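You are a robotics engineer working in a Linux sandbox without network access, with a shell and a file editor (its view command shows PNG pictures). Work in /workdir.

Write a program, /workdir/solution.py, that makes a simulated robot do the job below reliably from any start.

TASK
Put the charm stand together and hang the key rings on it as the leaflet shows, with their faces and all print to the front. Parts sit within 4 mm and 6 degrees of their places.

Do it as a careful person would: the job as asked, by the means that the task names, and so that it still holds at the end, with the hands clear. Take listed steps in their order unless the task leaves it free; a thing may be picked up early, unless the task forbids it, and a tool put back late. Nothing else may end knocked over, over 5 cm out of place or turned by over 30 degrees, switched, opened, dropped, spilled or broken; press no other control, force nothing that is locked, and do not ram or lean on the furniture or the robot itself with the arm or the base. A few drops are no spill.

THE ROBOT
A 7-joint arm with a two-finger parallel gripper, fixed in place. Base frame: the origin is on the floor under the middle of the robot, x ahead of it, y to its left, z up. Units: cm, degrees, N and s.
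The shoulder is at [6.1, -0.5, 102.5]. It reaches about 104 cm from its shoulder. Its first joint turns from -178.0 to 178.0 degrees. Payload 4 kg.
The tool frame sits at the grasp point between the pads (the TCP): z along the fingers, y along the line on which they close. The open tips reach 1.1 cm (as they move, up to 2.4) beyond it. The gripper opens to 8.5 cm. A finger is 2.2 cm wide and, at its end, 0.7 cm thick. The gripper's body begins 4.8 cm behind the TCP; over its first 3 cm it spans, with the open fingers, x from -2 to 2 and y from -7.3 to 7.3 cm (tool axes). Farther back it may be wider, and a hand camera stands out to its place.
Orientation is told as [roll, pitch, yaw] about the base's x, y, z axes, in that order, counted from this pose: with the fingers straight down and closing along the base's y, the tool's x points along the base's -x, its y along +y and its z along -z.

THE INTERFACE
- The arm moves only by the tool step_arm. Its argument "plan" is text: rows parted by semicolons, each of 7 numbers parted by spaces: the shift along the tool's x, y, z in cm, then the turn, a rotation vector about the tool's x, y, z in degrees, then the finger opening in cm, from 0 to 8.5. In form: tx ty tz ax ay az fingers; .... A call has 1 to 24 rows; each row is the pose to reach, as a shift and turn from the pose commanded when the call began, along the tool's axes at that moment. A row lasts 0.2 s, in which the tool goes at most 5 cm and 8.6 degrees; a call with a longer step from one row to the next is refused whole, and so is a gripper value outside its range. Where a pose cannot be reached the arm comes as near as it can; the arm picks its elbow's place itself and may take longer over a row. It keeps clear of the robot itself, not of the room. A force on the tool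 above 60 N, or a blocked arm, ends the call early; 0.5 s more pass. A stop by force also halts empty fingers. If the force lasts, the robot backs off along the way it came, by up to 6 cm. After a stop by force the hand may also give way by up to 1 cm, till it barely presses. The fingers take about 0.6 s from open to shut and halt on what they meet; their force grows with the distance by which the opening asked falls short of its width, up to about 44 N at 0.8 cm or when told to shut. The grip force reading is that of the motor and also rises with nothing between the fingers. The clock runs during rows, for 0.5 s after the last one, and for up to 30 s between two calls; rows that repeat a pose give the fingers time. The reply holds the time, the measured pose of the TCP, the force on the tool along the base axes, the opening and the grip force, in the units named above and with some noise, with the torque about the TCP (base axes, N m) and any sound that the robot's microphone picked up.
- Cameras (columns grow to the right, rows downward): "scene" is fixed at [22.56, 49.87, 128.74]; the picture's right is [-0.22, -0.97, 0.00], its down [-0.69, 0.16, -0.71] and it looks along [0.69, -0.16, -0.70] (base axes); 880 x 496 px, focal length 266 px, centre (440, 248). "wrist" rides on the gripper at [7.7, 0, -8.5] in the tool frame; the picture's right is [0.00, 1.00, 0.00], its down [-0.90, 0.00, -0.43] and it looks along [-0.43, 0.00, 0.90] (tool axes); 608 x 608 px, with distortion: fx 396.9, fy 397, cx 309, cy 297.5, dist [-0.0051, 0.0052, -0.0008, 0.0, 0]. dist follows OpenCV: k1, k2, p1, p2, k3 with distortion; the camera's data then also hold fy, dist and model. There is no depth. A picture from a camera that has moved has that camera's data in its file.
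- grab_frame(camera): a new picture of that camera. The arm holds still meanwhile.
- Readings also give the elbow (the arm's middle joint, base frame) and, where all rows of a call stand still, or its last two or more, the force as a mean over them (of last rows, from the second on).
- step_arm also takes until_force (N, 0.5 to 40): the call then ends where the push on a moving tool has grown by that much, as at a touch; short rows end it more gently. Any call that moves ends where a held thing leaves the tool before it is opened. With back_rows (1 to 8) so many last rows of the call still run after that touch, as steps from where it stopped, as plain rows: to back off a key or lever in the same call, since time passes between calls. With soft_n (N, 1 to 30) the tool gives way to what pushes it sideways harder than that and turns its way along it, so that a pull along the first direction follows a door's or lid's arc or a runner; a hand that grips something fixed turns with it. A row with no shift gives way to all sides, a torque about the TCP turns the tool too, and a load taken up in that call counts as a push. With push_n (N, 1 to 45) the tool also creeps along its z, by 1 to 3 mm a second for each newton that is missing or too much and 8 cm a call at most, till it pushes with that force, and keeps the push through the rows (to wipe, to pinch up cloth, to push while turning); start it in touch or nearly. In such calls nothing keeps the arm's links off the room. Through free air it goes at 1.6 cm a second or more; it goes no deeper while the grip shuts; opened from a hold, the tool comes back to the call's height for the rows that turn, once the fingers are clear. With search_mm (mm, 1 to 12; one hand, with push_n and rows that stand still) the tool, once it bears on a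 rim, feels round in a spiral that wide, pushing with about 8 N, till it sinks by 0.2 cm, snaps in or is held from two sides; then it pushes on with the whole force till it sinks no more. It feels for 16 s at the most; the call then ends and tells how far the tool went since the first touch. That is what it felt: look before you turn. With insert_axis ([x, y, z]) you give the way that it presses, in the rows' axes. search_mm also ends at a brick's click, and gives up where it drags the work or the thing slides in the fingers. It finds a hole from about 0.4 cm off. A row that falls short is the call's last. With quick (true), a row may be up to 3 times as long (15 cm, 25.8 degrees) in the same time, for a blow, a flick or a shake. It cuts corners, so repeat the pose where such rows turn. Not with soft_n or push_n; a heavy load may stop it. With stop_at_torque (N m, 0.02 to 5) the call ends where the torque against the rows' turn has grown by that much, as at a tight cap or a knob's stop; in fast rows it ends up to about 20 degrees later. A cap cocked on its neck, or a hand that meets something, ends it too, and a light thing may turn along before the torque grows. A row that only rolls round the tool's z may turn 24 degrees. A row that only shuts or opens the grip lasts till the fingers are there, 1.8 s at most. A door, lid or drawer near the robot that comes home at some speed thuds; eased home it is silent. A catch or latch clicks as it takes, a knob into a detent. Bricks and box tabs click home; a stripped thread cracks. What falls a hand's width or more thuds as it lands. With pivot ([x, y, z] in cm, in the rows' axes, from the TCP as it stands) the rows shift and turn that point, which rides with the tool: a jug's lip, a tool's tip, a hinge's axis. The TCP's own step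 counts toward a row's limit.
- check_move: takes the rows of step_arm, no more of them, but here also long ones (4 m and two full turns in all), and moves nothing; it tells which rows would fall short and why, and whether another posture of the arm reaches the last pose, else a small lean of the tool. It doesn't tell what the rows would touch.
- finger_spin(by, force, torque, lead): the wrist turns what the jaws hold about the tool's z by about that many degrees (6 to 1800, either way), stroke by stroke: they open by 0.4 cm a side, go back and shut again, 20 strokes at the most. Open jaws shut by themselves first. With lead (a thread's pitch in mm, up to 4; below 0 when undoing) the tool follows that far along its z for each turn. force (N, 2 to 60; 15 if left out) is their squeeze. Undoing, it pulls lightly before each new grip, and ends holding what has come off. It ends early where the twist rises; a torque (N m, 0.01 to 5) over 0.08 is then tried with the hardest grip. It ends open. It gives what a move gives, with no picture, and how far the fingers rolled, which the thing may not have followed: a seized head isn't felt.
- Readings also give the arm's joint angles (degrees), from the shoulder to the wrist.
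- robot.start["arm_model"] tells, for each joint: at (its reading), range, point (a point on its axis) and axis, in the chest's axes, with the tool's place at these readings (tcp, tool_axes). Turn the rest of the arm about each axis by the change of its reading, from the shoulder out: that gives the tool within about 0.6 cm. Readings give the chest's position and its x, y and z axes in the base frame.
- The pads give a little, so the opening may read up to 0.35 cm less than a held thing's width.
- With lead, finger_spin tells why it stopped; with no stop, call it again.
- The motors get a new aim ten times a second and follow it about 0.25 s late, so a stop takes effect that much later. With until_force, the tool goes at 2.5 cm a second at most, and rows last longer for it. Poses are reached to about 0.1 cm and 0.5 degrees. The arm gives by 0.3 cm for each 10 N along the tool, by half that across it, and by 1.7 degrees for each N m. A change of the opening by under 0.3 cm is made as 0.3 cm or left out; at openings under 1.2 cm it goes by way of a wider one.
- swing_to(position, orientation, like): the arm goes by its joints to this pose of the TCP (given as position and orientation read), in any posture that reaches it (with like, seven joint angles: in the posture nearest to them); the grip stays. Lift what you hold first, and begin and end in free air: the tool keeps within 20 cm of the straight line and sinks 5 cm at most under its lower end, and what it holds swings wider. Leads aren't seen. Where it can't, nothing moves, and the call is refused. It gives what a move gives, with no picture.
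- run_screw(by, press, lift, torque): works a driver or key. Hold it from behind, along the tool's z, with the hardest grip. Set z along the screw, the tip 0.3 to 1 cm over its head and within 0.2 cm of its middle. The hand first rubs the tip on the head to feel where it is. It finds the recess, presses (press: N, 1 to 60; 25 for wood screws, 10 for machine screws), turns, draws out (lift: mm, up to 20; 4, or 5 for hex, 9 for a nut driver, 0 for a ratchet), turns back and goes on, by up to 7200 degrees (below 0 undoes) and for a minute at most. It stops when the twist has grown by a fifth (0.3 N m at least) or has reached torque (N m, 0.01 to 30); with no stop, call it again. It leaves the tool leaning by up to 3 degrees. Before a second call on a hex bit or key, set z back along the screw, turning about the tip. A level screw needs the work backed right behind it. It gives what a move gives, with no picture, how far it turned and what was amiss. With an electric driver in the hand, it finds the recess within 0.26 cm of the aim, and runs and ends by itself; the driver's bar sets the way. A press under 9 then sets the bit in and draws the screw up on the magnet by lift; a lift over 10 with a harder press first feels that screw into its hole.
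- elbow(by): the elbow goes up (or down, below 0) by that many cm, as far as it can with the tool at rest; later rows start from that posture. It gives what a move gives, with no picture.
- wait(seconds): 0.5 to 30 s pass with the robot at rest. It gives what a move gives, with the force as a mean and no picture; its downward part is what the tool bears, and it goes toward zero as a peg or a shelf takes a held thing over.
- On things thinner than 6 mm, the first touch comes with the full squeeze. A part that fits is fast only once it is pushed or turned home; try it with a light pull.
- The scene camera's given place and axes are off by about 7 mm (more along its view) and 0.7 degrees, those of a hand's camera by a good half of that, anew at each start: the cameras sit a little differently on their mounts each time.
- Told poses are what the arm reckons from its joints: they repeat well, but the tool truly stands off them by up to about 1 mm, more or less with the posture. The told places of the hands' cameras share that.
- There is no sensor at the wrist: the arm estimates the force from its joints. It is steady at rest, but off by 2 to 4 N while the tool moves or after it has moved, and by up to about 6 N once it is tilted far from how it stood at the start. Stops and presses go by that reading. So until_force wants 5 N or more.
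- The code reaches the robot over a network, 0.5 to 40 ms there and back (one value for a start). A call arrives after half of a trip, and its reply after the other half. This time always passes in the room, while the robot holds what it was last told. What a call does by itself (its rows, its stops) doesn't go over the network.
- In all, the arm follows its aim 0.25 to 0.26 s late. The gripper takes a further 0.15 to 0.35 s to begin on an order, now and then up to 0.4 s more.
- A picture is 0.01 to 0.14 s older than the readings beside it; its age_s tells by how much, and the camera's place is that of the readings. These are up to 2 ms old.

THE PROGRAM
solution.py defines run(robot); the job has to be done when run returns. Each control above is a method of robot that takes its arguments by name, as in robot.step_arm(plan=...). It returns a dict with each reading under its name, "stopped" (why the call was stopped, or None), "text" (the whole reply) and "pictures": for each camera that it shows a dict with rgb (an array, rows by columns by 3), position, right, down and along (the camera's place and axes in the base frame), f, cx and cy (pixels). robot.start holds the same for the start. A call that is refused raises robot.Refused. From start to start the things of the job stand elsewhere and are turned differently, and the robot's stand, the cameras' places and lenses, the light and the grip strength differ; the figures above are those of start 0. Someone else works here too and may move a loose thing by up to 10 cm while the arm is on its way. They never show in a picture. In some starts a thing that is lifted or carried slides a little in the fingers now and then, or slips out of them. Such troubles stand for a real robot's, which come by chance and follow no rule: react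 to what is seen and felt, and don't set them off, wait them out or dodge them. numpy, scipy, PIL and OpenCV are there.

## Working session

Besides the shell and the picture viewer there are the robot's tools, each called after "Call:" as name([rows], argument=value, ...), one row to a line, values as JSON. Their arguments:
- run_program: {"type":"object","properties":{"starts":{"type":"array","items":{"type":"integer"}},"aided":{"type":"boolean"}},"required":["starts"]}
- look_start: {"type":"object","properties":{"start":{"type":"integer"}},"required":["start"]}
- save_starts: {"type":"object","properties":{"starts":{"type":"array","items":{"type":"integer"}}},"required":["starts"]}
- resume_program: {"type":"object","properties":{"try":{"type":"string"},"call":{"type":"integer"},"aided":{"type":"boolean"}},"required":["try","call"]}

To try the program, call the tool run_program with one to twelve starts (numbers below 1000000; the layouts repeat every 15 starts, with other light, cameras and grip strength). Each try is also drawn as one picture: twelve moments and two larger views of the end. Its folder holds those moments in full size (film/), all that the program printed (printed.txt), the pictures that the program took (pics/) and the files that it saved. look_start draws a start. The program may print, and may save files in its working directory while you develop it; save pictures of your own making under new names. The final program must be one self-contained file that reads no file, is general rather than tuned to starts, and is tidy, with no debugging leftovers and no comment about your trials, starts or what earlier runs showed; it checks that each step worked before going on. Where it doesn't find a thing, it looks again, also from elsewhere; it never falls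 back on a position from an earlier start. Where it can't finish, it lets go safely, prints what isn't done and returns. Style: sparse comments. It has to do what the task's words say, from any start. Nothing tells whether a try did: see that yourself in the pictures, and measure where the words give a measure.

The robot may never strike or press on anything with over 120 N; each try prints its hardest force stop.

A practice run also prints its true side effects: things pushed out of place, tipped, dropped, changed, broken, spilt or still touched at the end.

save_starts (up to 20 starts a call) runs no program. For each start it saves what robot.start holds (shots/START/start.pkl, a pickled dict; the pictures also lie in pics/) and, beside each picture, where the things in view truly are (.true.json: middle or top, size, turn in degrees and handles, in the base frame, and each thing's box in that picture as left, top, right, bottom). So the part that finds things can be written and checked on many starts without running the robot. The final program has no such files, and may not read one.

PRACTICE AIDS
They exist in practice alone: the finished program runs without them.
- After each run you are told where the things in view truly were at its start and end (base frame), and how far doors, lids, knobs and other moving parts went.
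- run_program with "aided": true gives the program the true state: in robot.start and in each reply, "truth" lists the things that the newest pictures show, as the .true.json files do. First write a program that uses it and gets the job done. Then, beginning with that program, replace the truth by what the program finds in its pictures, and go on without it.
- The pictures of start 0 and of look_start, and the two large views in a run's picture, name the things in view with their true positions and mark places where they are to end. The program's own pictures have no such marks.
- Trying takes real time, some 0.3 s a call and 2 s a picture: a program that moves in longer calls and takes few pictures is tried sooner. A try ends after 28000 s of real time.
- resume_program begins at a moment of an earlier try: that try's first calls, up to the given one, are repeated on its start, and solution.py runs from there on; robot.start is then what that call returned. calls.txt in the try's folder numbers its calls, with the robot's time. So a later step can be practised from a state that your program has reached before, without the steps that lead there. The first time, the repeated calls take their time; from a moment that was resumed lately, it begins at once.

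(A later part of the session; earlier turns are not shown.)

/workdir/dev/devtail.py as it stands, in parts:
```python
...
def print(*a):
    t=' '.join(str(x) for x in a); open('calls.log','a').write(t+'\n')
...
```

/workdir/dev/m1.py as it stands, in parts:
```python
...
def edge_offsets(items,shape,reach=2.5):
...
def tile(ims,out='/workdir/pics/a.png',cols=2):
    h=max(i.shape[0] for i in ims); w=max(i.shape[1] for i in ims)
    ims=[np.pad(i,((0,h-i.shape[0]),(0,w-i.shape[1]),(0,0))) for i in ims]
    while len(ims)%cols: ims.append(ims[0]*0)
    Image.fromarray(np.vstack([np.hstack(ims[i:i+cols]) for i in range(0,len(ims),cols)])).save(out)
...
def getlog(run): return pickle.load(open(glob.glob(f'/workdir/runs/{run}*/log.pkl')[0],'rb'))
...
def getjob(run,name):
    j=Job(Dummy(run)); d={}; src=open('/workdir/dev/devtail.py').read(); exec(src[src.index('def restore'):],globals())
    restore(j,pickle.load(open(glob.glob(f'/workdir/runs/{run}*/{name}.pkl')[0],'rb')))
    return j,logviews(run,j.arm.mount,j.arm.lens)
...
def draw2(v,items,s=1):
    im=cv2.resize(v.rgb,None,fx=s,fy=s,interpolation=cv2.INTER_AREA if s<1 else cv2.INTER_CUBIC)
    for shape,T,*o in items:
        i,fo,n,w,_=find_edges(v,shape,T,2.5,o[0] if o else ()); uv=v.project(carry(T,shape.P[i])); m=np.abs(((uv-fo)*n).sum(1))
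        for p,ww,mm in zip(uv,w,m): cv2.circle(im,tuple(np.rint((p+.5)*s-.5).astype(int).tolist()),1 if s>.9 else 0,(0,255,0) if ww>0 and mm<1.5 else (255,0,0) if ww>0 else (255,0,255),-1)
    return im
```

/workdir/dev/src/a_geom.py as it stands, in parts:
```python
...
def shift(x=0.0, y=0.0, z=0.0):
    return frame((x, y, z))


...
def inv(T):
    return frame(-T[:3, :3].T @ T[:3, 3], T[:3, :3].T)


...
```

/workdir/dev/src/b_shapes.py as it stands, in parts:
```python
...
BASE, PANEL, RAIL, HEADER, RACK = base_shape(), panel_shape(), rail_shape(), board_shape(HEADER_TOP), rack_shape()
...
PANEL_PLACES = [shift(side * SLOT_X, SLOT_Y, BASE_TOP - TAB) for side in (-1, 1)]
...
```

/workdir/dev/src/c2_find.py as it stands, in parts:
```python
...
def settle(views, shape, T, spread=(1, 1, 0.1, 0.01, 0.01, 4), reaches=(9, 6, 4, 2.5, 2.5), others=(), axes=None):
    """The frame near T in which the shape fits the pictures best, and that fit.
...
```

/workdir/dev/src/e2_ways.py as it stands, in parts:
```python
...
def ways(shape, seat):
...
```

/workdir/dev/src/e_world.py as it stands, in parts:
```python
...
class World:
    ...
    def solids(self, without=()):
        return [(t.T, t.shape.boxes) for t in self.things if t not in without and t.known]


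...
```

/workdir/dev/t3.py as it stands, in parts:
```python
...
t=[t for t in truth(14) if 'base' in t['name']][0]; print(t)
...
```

Call:
run_program(starts=[0,2,3,4,5,6], aided=true)

```text
start 0: the program ran to its end; ended at 508 s after 263 calls; force stops 0; side effects: none; picture: runs/019_start0/film.png
truly, at the start (base frame, cm): slotted stand base middle [64.3, 31.9, 75.2], turned -32.0 degrees; stepped side panel middle [84.2, 20.0, 85.4], turned -74.0 degrees; stepped side panel middle [86.2, 12.7, 85.4], turned -74.0 degrees; peg rail middle [43.1, 41.3, 76.1], turned 41.0 degrees; peg rail middle [39.1, 45.9, 76.1], turned 41.0 degrees; header sign middle [34.3, 51.4, 78.4], turned 41.0 degrees; price tag middle [69.1, 5.0, 76.5], turned -45.0 degrees; pink clay dish middle [73.6, -7.9, 75.1], turned -110.0 degrees; green clay dish middle [67.1, -2.8, 75.1], turned 66.0 degrees; orange cat key ring middle [44.4, 19.3, 77.3], turned -44.0 degrees; green cat key ring middle [57.7, 6.3, 77.3], turned -44.0 degrees; orange cat key ring middle [48.9, 14.9, 77.3], turned -44.0 degrees; green cat key ring middle [53.3, 10.6, 77.3], turned -44.0 degrees; blue bear key ring middle [53.1, 19.2, 77.3], turned -44.0 degrees; yellow bear key ring middle [57.5, 14.9, 77.3], turned -44.0 degrees; blue bear key ring middle [61.9, 10.5, 77.3], turned -44.0 degrees
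truly, at the end (base frame, cm): slotted stand base middle [64.3, 31.9, 75.2], turned -32.0 degrees; stepped side panel middle [56.4, 40.4, 85.4], turned -32.0 degrees; stepped side panel middle [75.5, 28.6, 85.4], turned -32.0 degrees; peg rail middle [65.8, 34.2, 95.1], turned -32.0 degrees; peg rail middle [63.7, 30.8, 86.3], turned -32.0 degrees; header sign middle [67.8, 37.5, 97.5], turned -32.0 degrees; price tag middle [60.9, 26.2, 77.5], turned -32.0 degrees; pink clay dish middle [56.2, 30.5, 77.0], turned -82.0 degrees; green clay dish middle [66.8, 24.0, 77.0], turned 94.0 degrees; orange cat key ring middle [65.5, 29.2, 84.4], turned -35.0 degrees; green cat key ring middle [69.8, 26.6, 84.4], turned -32.0 degrees; orange cat key ring middle [57.1, 34.5, 84.4], turned -31.0 degrees; green cat key ring middle [61.3, 31.8, 84.4], turned -32.0 degrees; blue bear key ring middle [59.1, 37.9, 93.2], turned -34.0 degrees; yellow bear key ring middle [71.9, 30.1, 93.2], turned -32.0 degrees; blue bear key ring middle [67.8, 32.6, 93.2], turned -34.0 degrees

start 2: the program ran to its end; ended at 289 s after 116 calls; force stops 0; side effects: none; picture: runs/019_start2/film.png
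truly, at the start (base frame, cm): slotted stand base middle [66.0, 36.2, 75.2], turned -162.0 degrees; stepped side panel middle [73.7, 17.1, 85.4], turned -44.0 degrees; stepped side panel middle [79.1, 11.8, 85.4], turned -44.0 degrees; peg rail middle [45.9, 48.0, 76.1], turned 42.0 degrees; peg rail middle [41.9, 52.5, 76.1], turned 42.0 degrees; header sign middle [37.0, 58.0, 78.4], turned 42.0 degrees; price tag middle [60.1, 1.7, 76.5], turned -59.0 degrees; pink clay dish middle [92.6, 8.0, 75.1], turned 76.0 degrees; green clay dish middle [81.3, -1.3, 75.1], turned -35.0 degrees; orange cat key ring middle [37.6, 19.2, 77.3], turned -30.0 degrees; green cat key ring middle [53.8, 10.1, 77.3], turned -30.0 degrees; orange cat key ring middle [43.0, 16.2, 77.3], turned -30.0 degrees; green cat key ring middle [48.4, 13.1, 77.3], turned -30.0 degrees; blue bear key ring middle [46.0, 21.4, 77.3], turned -30.0 degrees; yellow bear key ring middle [51.4, 18.3, 77.3], turned -30.0 degrees; blue bear key ring middle [56.8, 15.3, 77.3], turned -30.0 degrees
truly, at the end (base frame, cm): slotted stand base middle [61.0, 34.1, 75.2], turned -23.0 degrees; stepped side panel middle [51.8, 41.3, 85.4], turned -23.0 degrees; stepped side panel middle [72.5, 32.5, 85.4], turned -23.0 degrees; peg rail middle [62.0, 36.6, 95.2], turned -23.0 degrees; peg rail middle [60.5, 32.9, 86.4], turned -23.0 degrees; header sign middle [63.6, 40.2, 97.5], turned -23.0 degrees; price tag middle [60.1, 1.7, 76.5], turned -59.0 degrees; pink clay dish middle [98.6, 12.4, 75.1], turned 61.0 degrees; green clay dish middle [81.3, -1.3, 75.1], turned -35.0 degrees; orange cat key ring middle [37.6, 19.2, 77.3], turned -30.0 degrees; green cat key ring middle [53.8, 10.1, 77.3], turned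 -30.0 degrees; orange cat key ring middle [43.0, 16.2, 77.3], turned -30.0 degrees; green cat key ring middle [48.4, 13.1, 77.3], turned -30.0 degrees; blue bear key ring middle [46.0, 21.4, 77.3], turned -30.0 degrees; yellow bear key ring middle [51.4, 18.3, 77.3], turned -30.0 degrees; blue bear key ring middle [56.8, 15.3, 77.3], turned -30.0 degrees

start 3: the program ran to its end; ended at 367 s after 150 calls; force stops 0; side effects: none; picture: runs/019_start3/film.png
truly, at the start (base frame, cm): slotted stand base middle [56.7, 32.2, 75.2], turned 162.0 degrees; stepped side panel middle [76.2, 17.2, 85.4], turned -43.0 degrees; stepped side panel middle [81.7, 12.0, 85.4], turned -43.0 degrees; peg rail middle [35.5, 42.3, 76.1], turned 41.0 degrees; peg rail middle [31.5, 46.8, 76.1], turned 41.0 degrees; header sign middle [26.7, 52.3, 78.4], turned 41.0 degrees; price tag middle [68.2, 2.9, 76.5], turned -17.0 degrees; pink clay dish middle [58.6, -5.3, 75.1], turned 91.0 degrees; green clay dish middle [76.1, -4.4, 75.1], turned 163.0 degrees; orange cat key ring middle [37.2, 18.7, 77.3], turned -55.0 degrees; green cat key ring middle [47.8, 3.4, 77.3], turned -55.0 degrees; orange cat key ring middle [40.7, 13.6, 77.3], turned -55.0 degrees; green cat key ring middle [44.2, 8.5, 77.3], turned -55.0 degrees; blue bear key ring middle [45.7, 17.0, 77.3], turned -55.0 degrees; yellow bear key ring middle [49.2, 11.9, 77.3], turned -55.0 degrees; blue bear key ring middle [52.7, 6.8, 77.3], turned -55.0 degrees
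truly, at the end (base frame, cm): slotted stand base middle [55.1, 33.6, 75.2], turned -16.0 degrees; stepped side panel middle [45.2, 39.6, 85.4], turned -16.0 degrees; stepped side panel middle [66.7, 33.3, 85.4], turned -16.0 degrees; peg rail middle [55.8, 36.2, 95.2], turned -16.0 degrees; peg rail middle [54.7, 32.3, 86.4], turned -16.0 degrees; header sign middle [57.0, 39.9, 97.5], turned -16.0 degrees; price tag middle [68.2, 2.9, 76.5], turned -17.0 degrees; pink clay dish middle [47.7, 30.1, 77.0], turned 135.0 degrees; green clay dish middle [59.2, 15.1, 75.1], turned -64.0 degrees; orange cat key ring middle [37.2, 18.7, 77.3], turned -55.0 degrees; green cat key ring middle [47.8, 3.4, 77.3], turned -55.0 degrees; orange cat key ring middle [40.7, 13.6, 77.3], turned -55.0 degrees; green cat key ring middle [44.2, 8.5, 77.3], turned -55.0 degrees; blue bear key ring middle [45.7, 17.0, 77.3], turned -55.0 degrees; yellow bear key ring middle [49.2, 11.9, 77.3], turned -55.0 degrees; blue bear key ring middle [52.7, 6.8, 77.3], turned -55.0 degrees
solution.py:705: RuntimeWarning: invalid value encountered in arccos
  bend = np.degrees(np.arccos((way * np.cos(a) - up / norm(up) * np.sin(a)) @ T[:3, 2]))

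start 4: the program ran to its end; ended at 590 s after 287 calls; force stops 0; side effects: none; picture: runs/019_start4/film.png
truly, at the start (base frame, cm): slotted stand base middle [66.1, 30.3, 75.2], turned 40.0 degrees; stepped side panel middle [81.0, 14.9, 85.4], turned -17.0 degrees; stepped side panel middle [88.2, 12.7, 85.4], turned -17.0 degrees; peg rail middle [42.5, 33.9, 76.1], turned 48.0 degrees; peg rail middle [38.0, 37.9, 76.1], turned 48.0 degrees; header sign middle [32.5, 42.8, 78.4], turned 48.0 degrees; price tag middle [75.6, -2.4, 76.5], turned -77.0 degrees; pink clay dish middle [67.7, 6.2, 75.1], turned -79.0 degrees; green clay dish middle [79.6, -16.0, 75.1], turned 131.0 degrees; orange cat key ring middle [42.6, 11.9, 77.3], turned -47.0 degrees; green cat key ring middle [55.4, -1.6, 77.3], turned -47.0 degrees; orange cat key ring middle [46.9, 7.4, 77.3], turned -47.0 degrees; green cat key ring middle [51.1, 2.9, 77.3], turned -47.0 degrees; blue bear key ring middle [51.2, 11.5, 77.3], turned -47.0 degrees; yellow bear key ring middle [55.5, 7.0, 77.3], turned -47.0 degrees; blue bear key ring middle [59.7, 2.5, 77.3], turned -47.0 degrees
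truly, at the end (base frame, cm): slotted stand base middle [66.5, 32.6, 75.2], turned -19.0 degrees; stepped side panel middle [56.9, 39.1, 85.4], turned -19.0 degrees; stepped side panel middle [78.1, 31.8, 85.4], turned -19.0 degrees; peg rail middle [67.4, 35.2, 95.1], turned -19.0 degrees; peg rail middle [66.1, 31.4, 86.3], turned -19.0 degrees; header sign middle [68.7, 38.9, 97.5], turned -19.0 degrees; price tag middle [64.3, 26.4, 77.5], turned -19.0 degrees; pink clay dish middle [58.9, 29.5, 77.0], turned -39.0 degrees; green clay dish middle [70.5, 25.4, 77.0], turned 172.0 degrees; orange cat key ring middle [68.4, 30.3, 84.4], turned -34.0 degrees; green cat key ring middle [73.0, 28.8, 84.4], turned -18.0 degrees; orange cat key ring middle [58.9, 33.7, 84.4], turned -19.0 degrees; green cat key ring middle [63.7, 31.8, 84.4], turned -21.0 degrees; blue bear key ring middle [60.1, 37.3, 93.2], turned -21.0 degrees; yellow bear key ring middle [64.9, 35.7, 93.2], turned -21.0 degrees; blue bear key ring middle [69.7, 34.0, 93.2], turned -21.0 degrees

start 5: the program ran to its end; ended at 583 s after 289 calls; force stops 0; side effects: none; picture: runs/019_start5/film.png
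truly, at the start (base frame, cm): slotted stand base middle [63.7, 38.6, 75.2], turned -28.0 degrees; stepped side panel middle [82.3, 22.7, 85.4], turned -20.0 degrees; stepped side panel middle [89.4, 20.2, 85.4], turned -20.0 degrees; peg rail middle [40.5, 43.8, 76.1], turned 49.0 degrees; peg rail middle [36.0, 47.8, 76.1], turned 49.0 degrees; header sign middle [30.5, 52.6, 78.4], turned 49.0 degrees; price tag middle [70.6, 15.5, 76.5], turned -58.0 degrees; pink clay dish middle [63.3, 11.8, 75.1], turned -65.0 degrees; green clay dish middle [74.7, -6.3, 75.1], turned 152.0 degrees; orange cat key ring middle [38.2, 30.1, 77.3], turned -49.0 degrees; green cat key ring middle [50.4, 16.1, 77.3], turned -49.0 degrees; orange cat key ring middle [42.2, 25.4, 77.3], turned -49.0 degrees; green cat key ring middle [46.3, 20.7, 77.3], turned -49.0 degrees; blue bear key ring middle [46.8, 29.4, 77.3], turned -49.0 degrees; yellow bear key ring middle [50.8, 24.7, 77.3], turned -49.0 degrees; blue bear key ring middle [54.9, 20.0, 77.3], turned -49.0 degrees
truly, at the end (base frame, cm): slotted stand base middle [63.7, 38.5, 75.2], turned -14.0 degrees; stepped side panel middle [53.6, 44.1, 85.4], turned -14.0 degrees; stepped side panel middle [75.4, 38.8, 85.4], turned -14.0 degrees; peg rail middle [64.4, 41.1, 95.1], turned -14.0 degrees; peg rail middle [63.4, 37.2, 86.3], turned -14.0 degrees; header sign middle [65.3, 44.9, 97.5], turned -14.0 degrees; price tag middle [62.2, 32.1, 77.5], turned -14.0 degrees; pink clay dish middle [56.4, 34.7, 77.0], turned -19.0 degrees; green clay dish middle [68.5, 31.7, 77.0], turned -162.0 degrees; orange cat key ring middle [56.1, 38.7, 84.4], turned -12.0 degrees; green cat key ring middle [60.9, 37.5, 84.4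], turned -15.0 degrees; orange cat key ring middle [65.7, 36.3, 84.4], turned -21.0 degrees; green cat key ring middle [70.7, 35.1, 84.4], turned -13.0 degrees; blue bear key ring middle [56.9, 42.6, 93.2], turned -16.0 degrees; yellow bear key ring middle [71.5, 39.1, 93.2], turned -13.0 degrees; blue bear key ring middle [66.7, 40.2, 93.2], turned -12.0 degrees

start 6: the program ran to its end; ended at 345 s after 119 calls; force stops 0; side effects: none; picture: runs/019_start6/film.png
truly, at the start (base frame, cm): slotted stand base middle [70.3, 33.5, 75.2], turned 53.0 degrees; stepped side panel middle [83.2, 15.2, 85.4], turned -57.0 degrees; stepped side panel middle [87.4, 8.8, 85.4], turned -57.0 degrees; peg rail middle [41.4, 36.5, 76.1], turned 31.0 degrees; peg rail middle [38.3, 41.7, 76.1], turned 31.0 degrees; header sign middle [34.6, 48.0, 78.4], turned 31.0 degrees; price tag middle [72.2, 9.2, 76.5], turned -22.0 degrees; pink clay dish middle [78.0, -12.5, 75.1], turned -81.0 degrees; green clay dish middle [69.6, -4.1, 75.1], turned 40.0 degrees; orange cat key ring middle [44.2, 25.3, 77.3], turned -61.0 degrees; green cat key ring middle [53.2, 9.0, 77.3], turned -61.0 degrees; orange cat key ring middle [47.2, 19.8, 77.3], turned -61.0 degrees; green cat key ring middle [50.2, 14.4, 77.3], turned -61.0 degrees; blue bear key ring middle [52.4, 22.7, 77.3], turned -61.0 degrees; yellow bear key ring middle [55.4, 17.3, 77.3], turned -61.0 degrees; blue bear key ring middle [58.4, 11.9, 77.3], turned -61.0 degrees
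truly, at the end (base frame, cm): slotted stand base middle [68.1, 32.5, 75.2], turned -11.0 degrees; stepped side panel middle [58.6, 39.5, 86.4], turned -12.0 degrees; stepped side panel middle [80.0, 33.0, 85.6], turned -11.0 degrees; peg rail middle [41.4, 36.5, 76.1], turned 31.0 degrees; peg rail middle [68.5, 31.1, 88.2], turned -12.0 degrees; header sign middle [34.6, 48.0, 78.4], turned 31.0 degrees; price tag middle [72.2, 9.2, 76.5], turned -22.0 degrees; pink clay dish middle [78.0, -12.5, 75.1], turned -81.0 degrees; green clay dish middle [69.6, -4.1, 75.1], turned 40.0 degrees; orange cat key ring middle [44.2, 25.3, 77.3], turned -61.0 degrees; green cat key ring middle [53.2, 9.0, 77.3], turned -61.0 degrees; orange cat key ring middle [47.2, 19.8, 77.3], turned -61.0 degrees; green cat key ring middle [50.2, 14.4, 77.3], turned -61.0 degrees; blue bear key ring middle [52.4, 22.7, 77.3], turned -61.0 degrees; yellow bear key ring middle [55.4, 17.3, 77.3], turned -61.0 degrees; blue bear key ring middle [58.4, 11.9, 77.3], turned -61.0 degrees
```

```bash
cd /workdir; python3 dev/ends.py 019
```

```text
== 019_start0 16 steps

== 019_start2 6 steps
   header4: load [ 0. 0.01 -0.31 -0.01 -1.32 -0.19] 0.99 107 0.88 SLID
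   header4: 4 offs off [ 0.01 0.01 1.71 0.05 -0.1 0.14]
   pink5: look pink dish [ 0.87 1.48 0.01 -0. 0. -0. ] 0.08 122
   pink5: look pink dish [ 0.87 1.48 0.01 -0. 0. -0. ] 0.08 122 TROUBLE lost pink dish
== 019_start3 7 steps
   rail2: 4 offs off [ 0.09 -0.02 0.14 0.09 0.26 -0.07]
   green6:   #149 step_ t=367 p=[64.77, 12.7, 84.64] w=0.00 F=[1, 0, -2] q=[-23, 46, -36, 100, 0, 14, 49] stopped in row 8: the held thing left the tool; the commanded pose is now the measured one
   green6:  #149 step_ t=367 p=[64.77, 12.7, 84.64] w=0.00 F=[1, 0, -2] q=[-23, 46, -36, 100, 0, 14, 49] stopped in row 8: the held thing left the tool; the commanded pose is now the measured one TROUBLE the arm was stopped on its way
== 019_start4 16 steps
   rail2: placed [ 0. -0.01 0.64 -0.09 -0.19 0.08] 1.0 191
   rail3: placed [-0.22 0. 0.34 0.11 0.05 -0.04] 0.94 203
   orange10: placed [-0.17 0.06 -0. 0.12 -1.03 -2.36] 0.48 229
   green11: look base [ 0.04 -0. 0.03 0.02 0.08 0.07] 0.58 1771
   green11: placed [-0.23 0.05 0.38 1.16 2.04 1.46] 0.8 288
   yellow15: look base [-0.05 -0.02 0.05 -0.02 0.17 0.3 ] 0.58 1852
== 019_start5 16 steps
   rail3: 4 offs off [-0.06 0.03 1.55 0.19 0.12 -0.28]
   orange10: placed [ 0.09 -0.08 -0.04 -0.89 -0.48 -1.61] 0.53 263
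== 019_start6 3 steps
   side0: load [-0. 0. -0.36 0.08 0.42 0.08] 0.8 76 0.88 SLID
   side0: load [ 0.07 0.01 -0.9 -0.06 0.33 -0.04] 0.82 77 0.88 SLID
   side0: 4 offs off [-0.04 0.09 1.69 0.66 0.18 -0.01]
   side0: 8 offs off [ 0.09 -0.09 1.33 0.07 -0.15 -0.08]
   side0: 12 offs off [-0.13 -0.07 1.21 0.06 0.18 0.1 ]
   side0: look base [-0.01 -1.45 0.05 0.05 0.48 0.55] 0.56 409
   side0: placed [ 0.12 0.2 -0.63 -4.11 -0.63 -0.74] 0.69 222
   rail2: 4 offs off [-0.17 0.07 2. -0.08 0.23 -0.07]
   rail2: 8 offs off [-0.03 -0.03 1.8 -0.08 0.03 0.03]
   rail2: 12 offs off [ 0.16 0.01 1.69 0.11 -0.27 -0.11]
   rail2: look base [-0.49 0.07 -0.03 0.39 0.01 -0.17] 0.45 976
   rail2: look base [-0.49 0.07 -0.03 0.39 0.01 -0.17] 0.45 976 TROUBLE lost base
```

```bash
cd /workdir
cut -c1-150 runs/019_start3/calls.log | sed 's/  */ /g' | tail -12; cut -c1-150 runs/019_start6/calls.log | sed 's/  */ /g' | sed -n '/SAVED s0/,/SAVED s1/p' | head -50
cat > dev/t24.py <<'E'
exec(open('/workdir/dev/m1.py').read())
L=getlog('019_start6')
for i,(n,k,r) in enumerate(L[:62]):
    if i>20 and r.get('truth'):
        print(i,n,r.get('position'),[ (t['centre'],t.get('yaw'),t.get('tilt')) for t in r['truth'] if 'panel' in t['name']][:1])
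print(L[40][2]['truth'][0] if L[40][2].get('truth') else L[41][2]['truth'][0])
E
python3 dev/t24.py
```

```text
STEP green dish 1.29 tilt 35
 #143 step_ t=356 p=[72.1, -6.81, 82.66] w=6.80 F=[0, 0, -2] q=[-36, 53, -34, 87, 1, 20, 49] 
look green dish [-0.05 0.05 0.09 0. -0. -0. ] 0.99 122
 #145 step_ until_force=12 t=360 p=[75.47, -4.77, 77.04] w=6.80 F=[0, -1, -1] q= 
approach True [ 0.04 -0.03 0. 0.15 0.19 0.19]
 #146 step_ t=362 p=[75.48, -4.75, 77.08] w=5.11 F=[1, -1, -3] q= 
held [-0.08 0.04 0.02 0.08 0.11 0.05] 5.11
 #147 step_ until_force=25 t=364 p=[75.51, -4.67, 80.62] w=5.11 F=[2, 0, -4] q= 
load [ 0.02 -0.01 0.01 -0. -0.19 0. ] 0.99 102 5.11
 #149 step_ t=367 p=[64.77, 12.7, 84.64] w=0.00 F=[1, 0, -2] q=[-23, 46, -36, 100, 0, 14, 49] stopped in row 8: the held thing left the tool; the com
TROUBLE the arm was stopped on its way
SAVED trouble at call 149
SAVED s0 at call 27
STEP side panel 1.5 tilt 50
 #28 step_ t=108 p=[75.38, 10.2, 87.01] w=2.92 F=[-1, 0, 0] q=[-28, 55, -44, 95, -55, -2, 101] 
look panel holder [ 0.05 0.06 0.03 -0.2 -0.04 0.03] 0.81 566
 #30 step_ until_force=12 t=112 p=[80.07, 13.12, 82.58] w=2.92 F=[-2, 0, 0] q= 
approach True [-0.08 0.05 0.06 -0.02 0.03 0.47]
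 #31 step_ t=114 p=[80.04, 13.1, 82.62] w=0.92 F=[-2, 1, 0] q= 
held [ 0.07 -0.05 -0. -0.04 0.17 -0.08] 0.92
 #32 step_ until_force=25 t=116 p=[80.03, 13.12, 86.06] w=0.88 F=[-1, 0, -2] q= 
load [-0. 0. -0.36 0.08 0.42 0.08] 0.8 76 0.88
SLID
 #34 step_ t=119 p=[57.52, 32.13, 88.82] w=0.88 F=[-2, 2, 0] q=[-10, 47, -34, 99, -49, 26, 111] 
look base [ 0.01 0.12 0.02 0.01 -0. -0.14] 0.99 105
load [ 0.03 0.01 0.16 -0.01 0.46 -0.01] 0.74 78 0.88
 #36 step_ t=121 p=[58.13, 35.13, 86.11] w=0.88 F=[-2, 2, -1] q= 
look base [-0.04 -0.02 0. 0. -0. 0.06] 0.99 76
load [ 0.07 0.01 -0.9 -0.06 0.33 -0.04] 0.82 77 0.88
SLID
 #38 step_ t=122 p=[58.16, 35.15, 86.0] w=0.88 F=[-1, 2, 0] q= 
 #39 step_ until_force=7 t=124 p=[58.17, 35.18, 85.7] w=0.88 F=[-1, 2, 1] q=[-6, 52, -35, 97, -50, 21, 112] stopped in row 4: the force on the tool c
off [ 0.01 -0.02 1.9 0.16 0.11 0.02]
 #40 step_ t=129 p=[58.12, 35.17, 85.7] w=0.88 F=[-1, 1, 4] q=[-6, 52, -35, 97, -50, 20, 112] 
 #41 step_ until_force=7 t=130 p=[58.14, 35.17, 85.66] w=0.88 F=[-1, 2, 3] q= stopped in row 4: the force on the tool changed by as much as was asked
off [ 0.04 -0.11 1.83 -0.24 -0.15 -0.18]
 #42 step_ t=135 p=[58.11, 35.18, 85.66] w=0.88 F=[-2, 1, 4] q=[-6, 52, -35, 97, -49, 21, 111] 
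 #43 step_ until_force=7 t=137 p=[58.16, 35.36, 85.54] w=0.88 F=[-1, 3, 1] q= stopped in row 4: the force on the tool changed by as much as was asked
off [-0.03 0.1 1.72 -0.13 -0.02 0.17]
 #44 step_ t=142 p=[58.14, 35.04, 85.56] w=0.88 F=[-3, 0, 4] q=[-7, 53, -36, 97, -49, 20, 111] 
 #45 step_ until_force=7 t=143 p=[58.14, 35.22, 85.46] w=0.88 F=[-1, 3, 0] q= stopped in row 4: the force on the tool changed by as much as was asked
off [-0.04 0.09 1.69 0.66 0.18 -0.01]
 #46 step_ t=148 p=[58.07, 35.13, 85.48] w=0.88 F=[-2, 2, 4] q=[-6, 52, -35, 96, -47, 20, 110] 
 #47 step_ until_force=7 t=150 p=[58.04, 35.22, 85.38] w=0.88 F=[0, 4, 0] q= stopped in row 4: the force on the tool changed by as much as was asked;
off [-0.11 -0.04 1.57 -0.03 -0.09 0.29]
 #48 step_ t=155 p=[58.26, 35.07, 85.4] w=0.88 F=[-2, 1, 4] q=[-7, 52, -36, 96, -47, 20, 109] 
 #49 step_ until_force=7 t=156 p=[58.27, 35.2, 85.29] w=0.88 F=[-1, 3, 2] q= stopped in row 4: the force on the tool changed by as much as was asked;
off [ 0.12 -0.08 1.45 -0.44 0.04 -0.15]
 #50 step_ t=161 p=[58.14, 35.19, 85.18] w=0.88 F=[-2, 1, 3] q=[-8, 54, -38, 97, -46, 19, 109] 
 #51 step_ until_force=7 t=162 p=[58.13, 35.18, 85.18] w=0.88 F=[-1, 2, 2] q= stopped in row 4: the force on the tool changed by as much as was asked
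off [-0.02 -0.01 1.39 0.26 0.05 -0.06]
 #52 step_ t=168 p=[58.19, 35.1, 85.16] w=0.92 F=[-2, 0, 5] q=[-8, 54, -38, 97, -45, 19, 108] 
 #53 step_ until_force=7 t=169 p=[58.19, 35.12, 85.14] w=0.88 F=[-1, 0, 2] q= stopped in row 4: the force on the tool changed by as much as was asked
off [ 0.09 -0.09 1.33 0.07 -0.15 -0.08]
 #54 step_ t=174 p=[58.13, 35.24, 85.13] w=0.92 F=[-2, 1, 5] q=[-8, 54, -39, 97, -44, 18, 108] 
 #55 step_ until_force=7 t=175 p=[58.13, 35.27, 85.1] w=0.88 F=[-1, 2, 3] q= stopped in row 4: the force on the tool changed by as much as was asked;
off [ 0.01 0.06 1.3 0.17 -0.22 -0.06]
 #56 step_ t=180 p=[58.15, 35.2, 85.09] w=0.92 F=[-1, 1, 3] q=[-8, 54, -39, 96, -43, 18, 107] 
 #57 step_ until_force=7 t=182 p=[58.18, 35.22, 85.08] w=0.88 F=[0, 2, 2] q= stopped in row 4: the force on the tool changed by as much as was asked;
off [ 0.01 -0.05 1.25 -0.24 0.11 0.02]
 #58 step_ t=187 p=[58.17, 35.29, 85.03] w=0.92 F=[-1, 1, 4] q=[-9, 55, -40, 97, -42, 18, 106] 
 #59 step_ until_force=7 t=188 p=[58.21, 35.31, 85.0] w=0.88 F=[-2, 2, 2] q= stopped in row 4: the force on the tool changed by as much as was asked;
21 step_arm [60.89, 24.78, 78.29] [([83.2, 15.2, 85.4], -57.0, 0)]
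22 grab_frame None [([83.2, 15.2, 85.4], -57.0, 0)]
23 step_arm [57.91, 37.49, 78.3] [([83.2, 15.2, 85.4], -57.0, 0)]
24 step_arm [57.51, 38.26, 78.3] [([83.2, 15.2, 85.4], -57.0, 0)]
25 step_arm [57.42, 38.33, 78.3] [([83.2, 15.2, 85.4], -57.0, 0)]
26 step_arm [57.42, 38.34, 83.23] [([83.2, 15.2, 85.4], -57.0, 0)]
27 grab_frame None [([83.2, 15.2, 85.4], -57.0, 0)]
28 step_arm [75.38, 10.2, 87.01] [([83.2, 15.2, 85.4], -57.0, 0)]
29 grab_frame None [([83.2, 15.2, 85.4], -57.0, 0)]
30 step_arm [80.07, 13.12, 82.58] [([83.2, 15.2, 85.4], -57.0, 0)]
31 step_arm [80.04, 13.1, 82.62] [([83.3, 15.2, 85.4], -57.0, 0)]
32 step_arm [80.03, 13.12, 86.06] [([83.1, 15.1, 87.7], -57.0, 0)]
33 grab_frame None [([83.1, 15.1, 87.7], -57.0, 0)]
34 step_arm [57.52, 32.13, 88.82] [([58.3, 35.8, 90.4], -12.0, 1)]
35 grab_frame None [([58.3, 35.8, 90.4], -12.0, 1)]
36 step_arm [58.13, 35.13, 86.11] [([58.9, 38.8, 87.7], -12.0, 1)]
37 grab_frame None [([58.9, 38.8, 87.7], -12.0, 1)]
38 step_arm [58.16, 35.15, 86.0] [([58.9, 38.8, 87.6], -12.0, 1)]
39 step_arm [58.17, 35.18, 85.7] [([59.0, 38.8, 87.3], -12.0, 1)]
40 step_arm [58.12, 35.17, 85.7] [([58.9, 38.8, 87.3], -12.0, 2)]
41 step_arm [58.14, 35.17, 85.66] [([59.0, 38.9, 87.2], -12.0, 3)]
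42 step_arm [58.11, 35.18, 85.66] [([58.9, 38.9, 87.2], -12.0, 3)]
43 step_arm [58.16, 35.36, 85.54] [([59.0, 39.2, 87.0], -12.0, 6)]
44 step_arm [58.14, 35.04, 85.56] [([59.0, 38.9, 87.0], -12.0, 6)]
45 step_arm [58.14, 35.22, 85.46] [([59.0, 39.2, 86.9], -12.0, 8)]
46 step_arm [58.07, 35.13, 85.48] [([58.9, 39.1, 86.8], -12.0, 9)]
47 step_arm [58.04, 35.22, 85.38] [([58.9, 39.3, 86.7], -12.0, 11)]
48 step_arm [58.26, 35.07, 85.4] [([59.1, 39.1, 86.6], -12.0, 12)]
49 step_arm [58.27, 35.2, 85.29] [([59.2, 39.4, 86.5], -12.0, 14)]
50 step_arm [58.14, 35.19, 85.18] [([59.0, 39.4, 86.4], -12.0, 14)]
51 step_arm [58.13, 35.18, 85.18] [([59.0, 39.4, 86.4], -12.0, 14)]
52 step_arm [58.19, 35.1, 85.16] [([59.1, 39.3, 86.4], -12.0, 14)]
53 step_arm [58.19, 35.12, 85.14] [([59.1, 39.3, 86.4], -12.0, 13)]
54 step_arm [58.13, 35.24, 85.13] [([59.0, 39.4, 86.4], -12.0, 13)]
55 step_arm [58.13, 35.27, 85.1] [([59.0, 39.4, 86.4], -12.0, 13)]
56 step_arm [58.15, 35.2, 85.09] [([59.0, 39.3, 86.4], -12.0, 13)]
57 step_arm [58.18, 35.22, 85.08] [([59.1, 39.4, 86.4], -12.0, 13)]
58 step_arm [58.17, 35.29, 85.03] [([59.1, 39.4, 86.4], -12.0, 13)]
59 step_arm [58.21, 35.31, 85.0] [([59.1, 39.4, 86.4], -12.0, 13)]
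60 step_arm [58.05, 35.08, 85.06] [([58.9, 39.2, 86.4], -12.0, 13)]
61 step_arm [58.05, 35.17, 85.02] [([58.9, 39.3, 86.4], -12.0, 13)]
{'name': 'slotted stand base', 'centre': [69.4, 33.6, 75.2], 'size': [27.0, 17.0, 2.4], 'yaw': -12.0, 'tilt': 0, 'foot_top_z': [74.0, 76.4]}
```

```bash
cd /workdir; cat > dev/t25.py <<'E'
exec(open('/workdir/dev/m1.py').read())
j,V=getjob('019_start6','s0')
way=next(ways(PANEL,PANEL_PLACES[0]))
ims=[]
for k,s in ((33,1.15),(37,1.15)):
    v=V[k]; T=shift(z=-s)@v.tool@inv(way.grasp); ims.append(draw2(v,[(PANEL,T)],1))
tile(ims)
E
python3 dev/t25.py
```

```text
(no output)
```

View /workdir/pics/a.png

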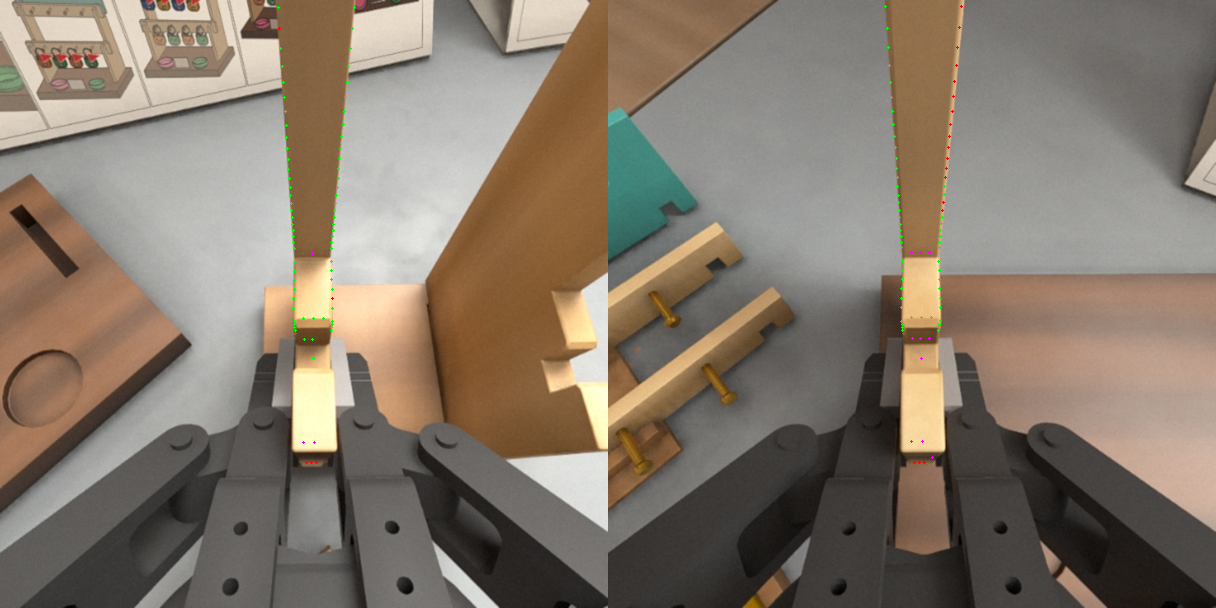

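```bash
cd /workdir; grep -h -A14 "STEP side" runs/019*/calls.log runs/018*/calls.log | grep -E "^load" | sed 's/  */ /g' | head -30 | cut -c1-60 | paste - - ; for d in runs/019*; do grep -E "^(STEP|off)" $d/calls.log | awk '/^STEP/{printf " | %s",$2} /^off/{gsub(/[\[\]]/," "); printf " %s",$4}' | cut -c1-230; echo; done
cat > dev/t26.py <<'E'
exec(open('/workdir/dev/m1.py').read())
items=[]
for run in ['019_start0','019_start2','019_start3','019_start4','019_start5','019_start6','018']:
    j,V=getjob(run,'s0' if run!='018' else 's0')
    if run=='018': continue
    L=getlog(run); K=sorted(V)
    ks=[k for k in K if L[k-1][2].get('width',0)>2.8 and L[k-1][2].get('width',0)<3][:1]
    for p in j.panels:
        vs=[V[k] for k in K[:5]]+[V[k] for k in ks]
        T,fit=settle(vs,PANEL,p.T,(.1,.1,.03,.3,1,1),(4,2.5,2),j.world.solids([p]))
        items+=[(v,T,j.world.solids([p])) for v in vs]
edge_offsets(items,PANEL)
E
python3 dev/t26.py | awk '$0!~/xx/' | sed 's/  */ /g' | cut -c1-120
```

```text
load [-0.02 -0.01 0.04 -0.04 -0.23 -0.04] 0.89 152 0.88	load [-0.03 -0.01 0.03 0.01 -0.15 0.01] 0.89 153 0.88
load [-0.03 -0.01 0.03 0.01 -0.18 0.03] 0.88 153 0.88	load [-0.01 -0.01 0.03 0.02 -0.32 -0.01] 0.89 154 0.88
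load [-0.01 -0.01 0.03 0.01 -0.32 0.01] 0.88 156 0.88	load [-0.01 -0.01 0.03 0.01 -0.34 0.02] 0.88 156 0.88
load [-0. 0. -0.06 0.02 -0.71 0.03] 0.88 69 0.88	load [-0.01 0.01 -0.01 0.03 -0.2 0.06] 0.86 69 0.88
load [-0.01 0.01 0.01 0.02 -0.08 0.05] 0.88 69 0.88	load [-0.01 -0.01 -0.17 0.08 -0.55 0.01] 0.88 71 0.88
load [ 0.03 0.01 -0.08 0.16 -0.31 0.06] 0.88 69 0.88	load [ 0.02 0. -0.08 0.11 -0.16 -0. ] 0.88 69 0.88
load [ 0.02 -0. -0. 0.04 -0.58 0.01] 0.9 87 0.87	load [ 0.03 -0. 0.05 0.01 -0.42 0.06] 0.88 85 0.87
load [-0.01 -0.01 -0.01 0.05 -0.5 0.01] 0.89 85 0.87	load [-0.01 0. -0.02 0.05 -0.23 0.05] 0.88 83 0.87
load [-0. -0.01 0.02 0.01 -0.19 -0.01] 0.88 83 0.87	load [ 0.01 -0. -0.08 0.07 -0.56 0.02] 0.84 80 0.88
load [ 0.02 -0. -0.03 0.04 -0.39 0.02] 0.87 78 0.88	load [ 0.02 -0. -0.03 0.02 -0.37 -0.01] 0.87 77 0.88
load [-0.03 -0.02 -0.28 -0.07 -0.82 -0.04] 0.95 104 0.88	load [ 0. -0. -0.09 0. -0.86 -0.03] 0.85 97 0.88
load [-0.01 0. -0.05 0.07 -0.07 0.08] 0.81 64 0.88	load [ 0.01 -0. 0.01 -0.01 0.3 -0.03] 0.87 63 0.88
load [ 0.02 0. -0.03 -0. 0.16 -0. ] 0.9 64 0.88	load [-0.01 -0.01 -0.22 0.03 -0.14 -0.01] 0.93 105 0.88
load [-0.02 -0.01 0. 0.04 -0.49 -0.01] 0.86 103 0.88	load [-0. 0. -0.36 0.08 0.42 0.08] 0.8 76 0.88
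load [ 0.03 0.01 0.16 -0.01 0.46 -0.01] 0.74 78 0.88	load [ 0. -0. -0.14 -0.04 -0.57 0. ] 0.91 81 0.88
 | side 0.03 | side 0.06 | rail -0.02 | rail 0.24 | header 0.21 | pink 0.04 | green 0.08 | price 0.86 -0.16 | orange | green | orange | green | blue | yellow | blue | yellow

 | side -0.05 | side -0.02 | rail -0.02 | rail 0.03 | header 1.78 1.73 1.74 1.71 1.71 0.26 | pink

 | side 0.04 | side 0. | rail 1.21 1.11 1.04 0.14 | rail 0.14 | header 0.03 | pink 0.07 | green

 | side 1.69 0.01 | side -0.06 | rail 0.06 | rail 0.23 | header 0.1 | pink -0.02 | green -0.04 | price 0.98 0.87 -0.07 | orange | green | orange | green | blue | yellow | blue | yellow

 | side -0.01 | side -0.03 | rail 0.02 | rail 1.58 1.55 1.56 1.55 1.53 0.08 | header 0.08 | pink 0. | green -0.04 | price 0.8 -0.18 | orange | green | orange | green | blue | yellow | blue | yellow

 | side 1.9 1.83 1.72 1.69 1.57 1.45 1.39 1.33 1.3 1.25 1.21 1.21 | side 0.09 | rail 2.16 2.17 2.09 2. 1.94 1.92 1.88 1.8 1.77 1.76 1.7 1.69

0 mid [-0.45 -5.2 7.5 ] dir [0. 0. 1.] -> [-0.435 -5.194 7.5 ] sd [0. 0.01 0.18] 505
1 mid [ 0.45 -5.2 7.5 ] dir [0. 0. 1.] -> [ 0.449 -5.193 7.5 ] sd [0. 0.01 0.18] 507
2 mid [ 0. -5.2 1.9] dir [1. 0. 0.] -> [ 0. -5.23 2.034] sd [0.18 0.03 0.09] 42
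3 mid [-0.45 -4.34 13.1 ] dir [0. 1. 0.] -> [-0.442 -4.34 13.112] sd [0.01 0.18 0.02] 123
4 mid [ 0.45 -4.34 13.1 ] dir [0. 1. 0.] -> [ 0.467 -4.34 13.14 ] sd [0.01 0.18 0.02] 95
5 mid [ 0. -5.2 13.1] dir [1. 0. 0.] -> [-0. -5.196 13.123] sd [0.18 0.02 0.04] 54
6 mid [-0.45 -3.48 12.35] dir [ 0. 0. -1.] -> [-0.435 -3.542 12.35 ] sd [0.02 0.03 0.18] 25
7 mid [ 0.45 -3.48 12.35] dir [ 0. 0. -1.] -> [ 0.462 -3.461 12.35 ] sd [0.03 0.05 0.18] 6
8 mid [ 0. -3.48 13.1 ] dir [1. 0. 0.] -> [-0. -3.515 13.118] sd [0.18 0.03 0.05] 50
9 mid [-0.45 -3. 11.6 ] dir [0. 1. 0.] -> [-0.457 -3. 11.703] sd [0.04 0.18 0.07] 39
10 mid [ 0.45 -3. 11.6 ] dir [0. 1. 0.] -> [ 0.505 -3. 11.654] sd [0.06 0.18 0.09] 18
12 mid [-0.45 -2.52 12.35] dir [0. 0. 1.] -> [-0.436 -2.541 12.35 ] sd [0.01 0.02 0.18] 41
13 mid [ 0.45 -2.52 12.35] dir [0. 0. 1.] -> [ 0.424 -2.52 12.35 ] sd [0.01 0.02 0.18] 71
14 mid [ 0. -2.52 11.6 ] dir [1. 0. 0.] -> [-0. -2.537 11.722] sd [0.18 0.04 0.07] 31
15 mid [-0.45 -1.66 13.1 ] dir [0. 1. 0.] -> [-0.46 -1.66 13.115] sd [0.01 0.18 0.02] 107
16 mid [ 0.45 -1.66 13.1 ] dir [0. 1. 0.] -> [ 0.44 -1.66 13.167] sd [0.01 0.18 0.02] 114
17 mid [ 0. -2.52 13.1 ] dir [1. 0. 0.] -> [-0. -2.53 13.02] sd [0.18 0.03 0.04] 42
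18 mid [-0.45 -0.8 17.5 ] dir [0. 0. 1.] -> [-0.445 -0.805 17.5 ] sd [0. 0.01 0.18] 197
19 mid [ 0.45 -0.8 17.5 ] dir [0. 0. 1.] -> [ 0.43 -0.796 17.5 ] sd [0. 0.01 0.18] 294
20 mid [ 0. -0.8 13.1] dir [1. 0. 0.] -> [-0. -0.846 13.177] sd [0.18 0.03 0.04] 44
21 mid [-0.45 -0.14 21.9 ] dir [0. 1. 0.] -> [-0.464 -0.14 21.906] sd [0.02 0.18 0.03] 54
22 mid [ 0.45 -0.14 21.9 ] dir [0. 1. 0.] -> [ 0.459 -0.14 21.916] sd [0.02 0.18 0.03] 62
23 mid [ 0. -0.8 21.9] dir [1. 0. 0.] -> [-0. -0.807 21.935] sd [0.18 0.04 0.06] 24
24 mid [-0.45 0.52 21.15] dir [ 0. 0. -1.] -> [-0.392 0.503 21.15 ] sd [0.04 0.03 0.18] 16
26 mid [ 0. 0.52 21.9 ] dir [1. 0. 0.] -> [-0. 0.528 21.85 ] sd [0.18 0.03 0.05] 23
27 mid [-0.45 1. 20.4 ] dir [0. 1. 0.] -> [-0.458 1. 20.478] sd [0.03 0.18 0.06] 24
28 mid [ 0.45 1. 20.4 ] dir [0. 1. 0.] -> [ 0.481 1. 20.484] sd [0.06 0.18 0.07] 14
30 mid [-0.45 1.48 21.15] dir [0. 0. 1.] -> [-0.421 1.452 21.15 ] sd [0.02 0.03 0.18] 24
31 mid [ 0.45 1.48 21.15] dir [0. 0. 1.] -> [ 0.385 1.488 21.15 ] sd [0.02 0.04 0.18] 35
32 mid [ 0. 1.48 20.4 ] dir [1. 0. 0.] -> [-0. 1.519 20.406] sd [0.18 0.06 0.12] 15
33 mid [-0.45 2.3 21.9 ] dir [0. 1. 0.] -> [-0.482 2.3 21.914] sd [0.02 0.18 0.03] 68
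34 mid [ 0.45 2.3 21.9 ] dir [0. 1. 0.] -> [ 0.438 2.3 21.921] sd [0.02 0.18 0.03] 72
35 mid [ 0. 1.48 21.9 ] dir [1. 0. 0.] -> [-0. 1.469 21.781] sd [0.18 0.03 0.05] 24
36 mid [-0.45 3.12 21.15] dir [ 0. 0. -1.] -> [-0.424 3.086 21.15 ] sd [0.04 0.03 0.18] 25
38 mid [ 0. 3.12 21.9 ] dir [1. 0. 0.] -> [-0. 3.127 21.87 ] sd [0.18 0.04 0.07] 28
39 mid [-0.45 3.6 20.4 ] dir [0. 1. 0.] -> [-0.462 3.6 20.475] sd [0.04 0.18 0.07] 24
40 mid [ 0.45 3.6 20.4 ] dir [0. 1. 0.] -> [ 0.454 3.6 20.484] sd [0.07 0.18 0.08] 11
42 mid [-0.45 4.08 21.15] dir [0. 0. 1.] -> [-0.429 4.061 21.15 ] sd [0.02 0.03 0.18] 27
43 mid [ 0.45 4.08 21.15] dir [0. 0. 1.] -> [ 0.371 4.099 21.15 ] sd [0.02 0.03 0.18] 34
44 mid [ 0. 4.08 20.4 ] dir [1. 0. 0.] -> [-0. 4.108 20.453] sd [0.18 0.07 0.12] 15
45 mid [-0.45 4.64 21.9 ] dir [0. 1. 0.] -> [-0.484 4.64 21.909] sd [0.02 0.18 0.04] 41
46 mid [ 0.45 4.64 21.9 ] dir [0. 1. 0.] -> [ 0.419 4.64 21.934] sd [0.03 0.18 0.04] 47
47 mid [ 0. 4.08 21.9 ] dir [1. 0. 0.] -> [-0. 4.046 21.807] sd [0.18 0.05 0.07] 26
48 mid [-0.45 5.2 11.9 ] dir [ 0. 0. -1.] -> [-0.458 5.166 11.9 ] sd [0.01 0.01 0.18] 826
49 mid [ 0.45 5.2 11.9 ] dir [ 0. 0. -1.] -> [ 0.351 5.158 11.9 ] sd [0.02 0.05 0.18] 56
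50 mid [ 0. 5.2 21.9] dir [1. 0. 0.] -> [-0. 5.224 21.895] sd [0.18 0.04 0.06] 38
51 mid [-0.45 0. 1.9 ] dir [ 0. -1. 0.] -> [-0.521 -0. 1.958] sd [0.01 0.18 0.03] 420
52 mid [0.45 0. 1.9 ] dir [ 0. -1. 0.] -> [ 0.477 -0. 1.866] sd [0.03 0.18 0.15] 41
```

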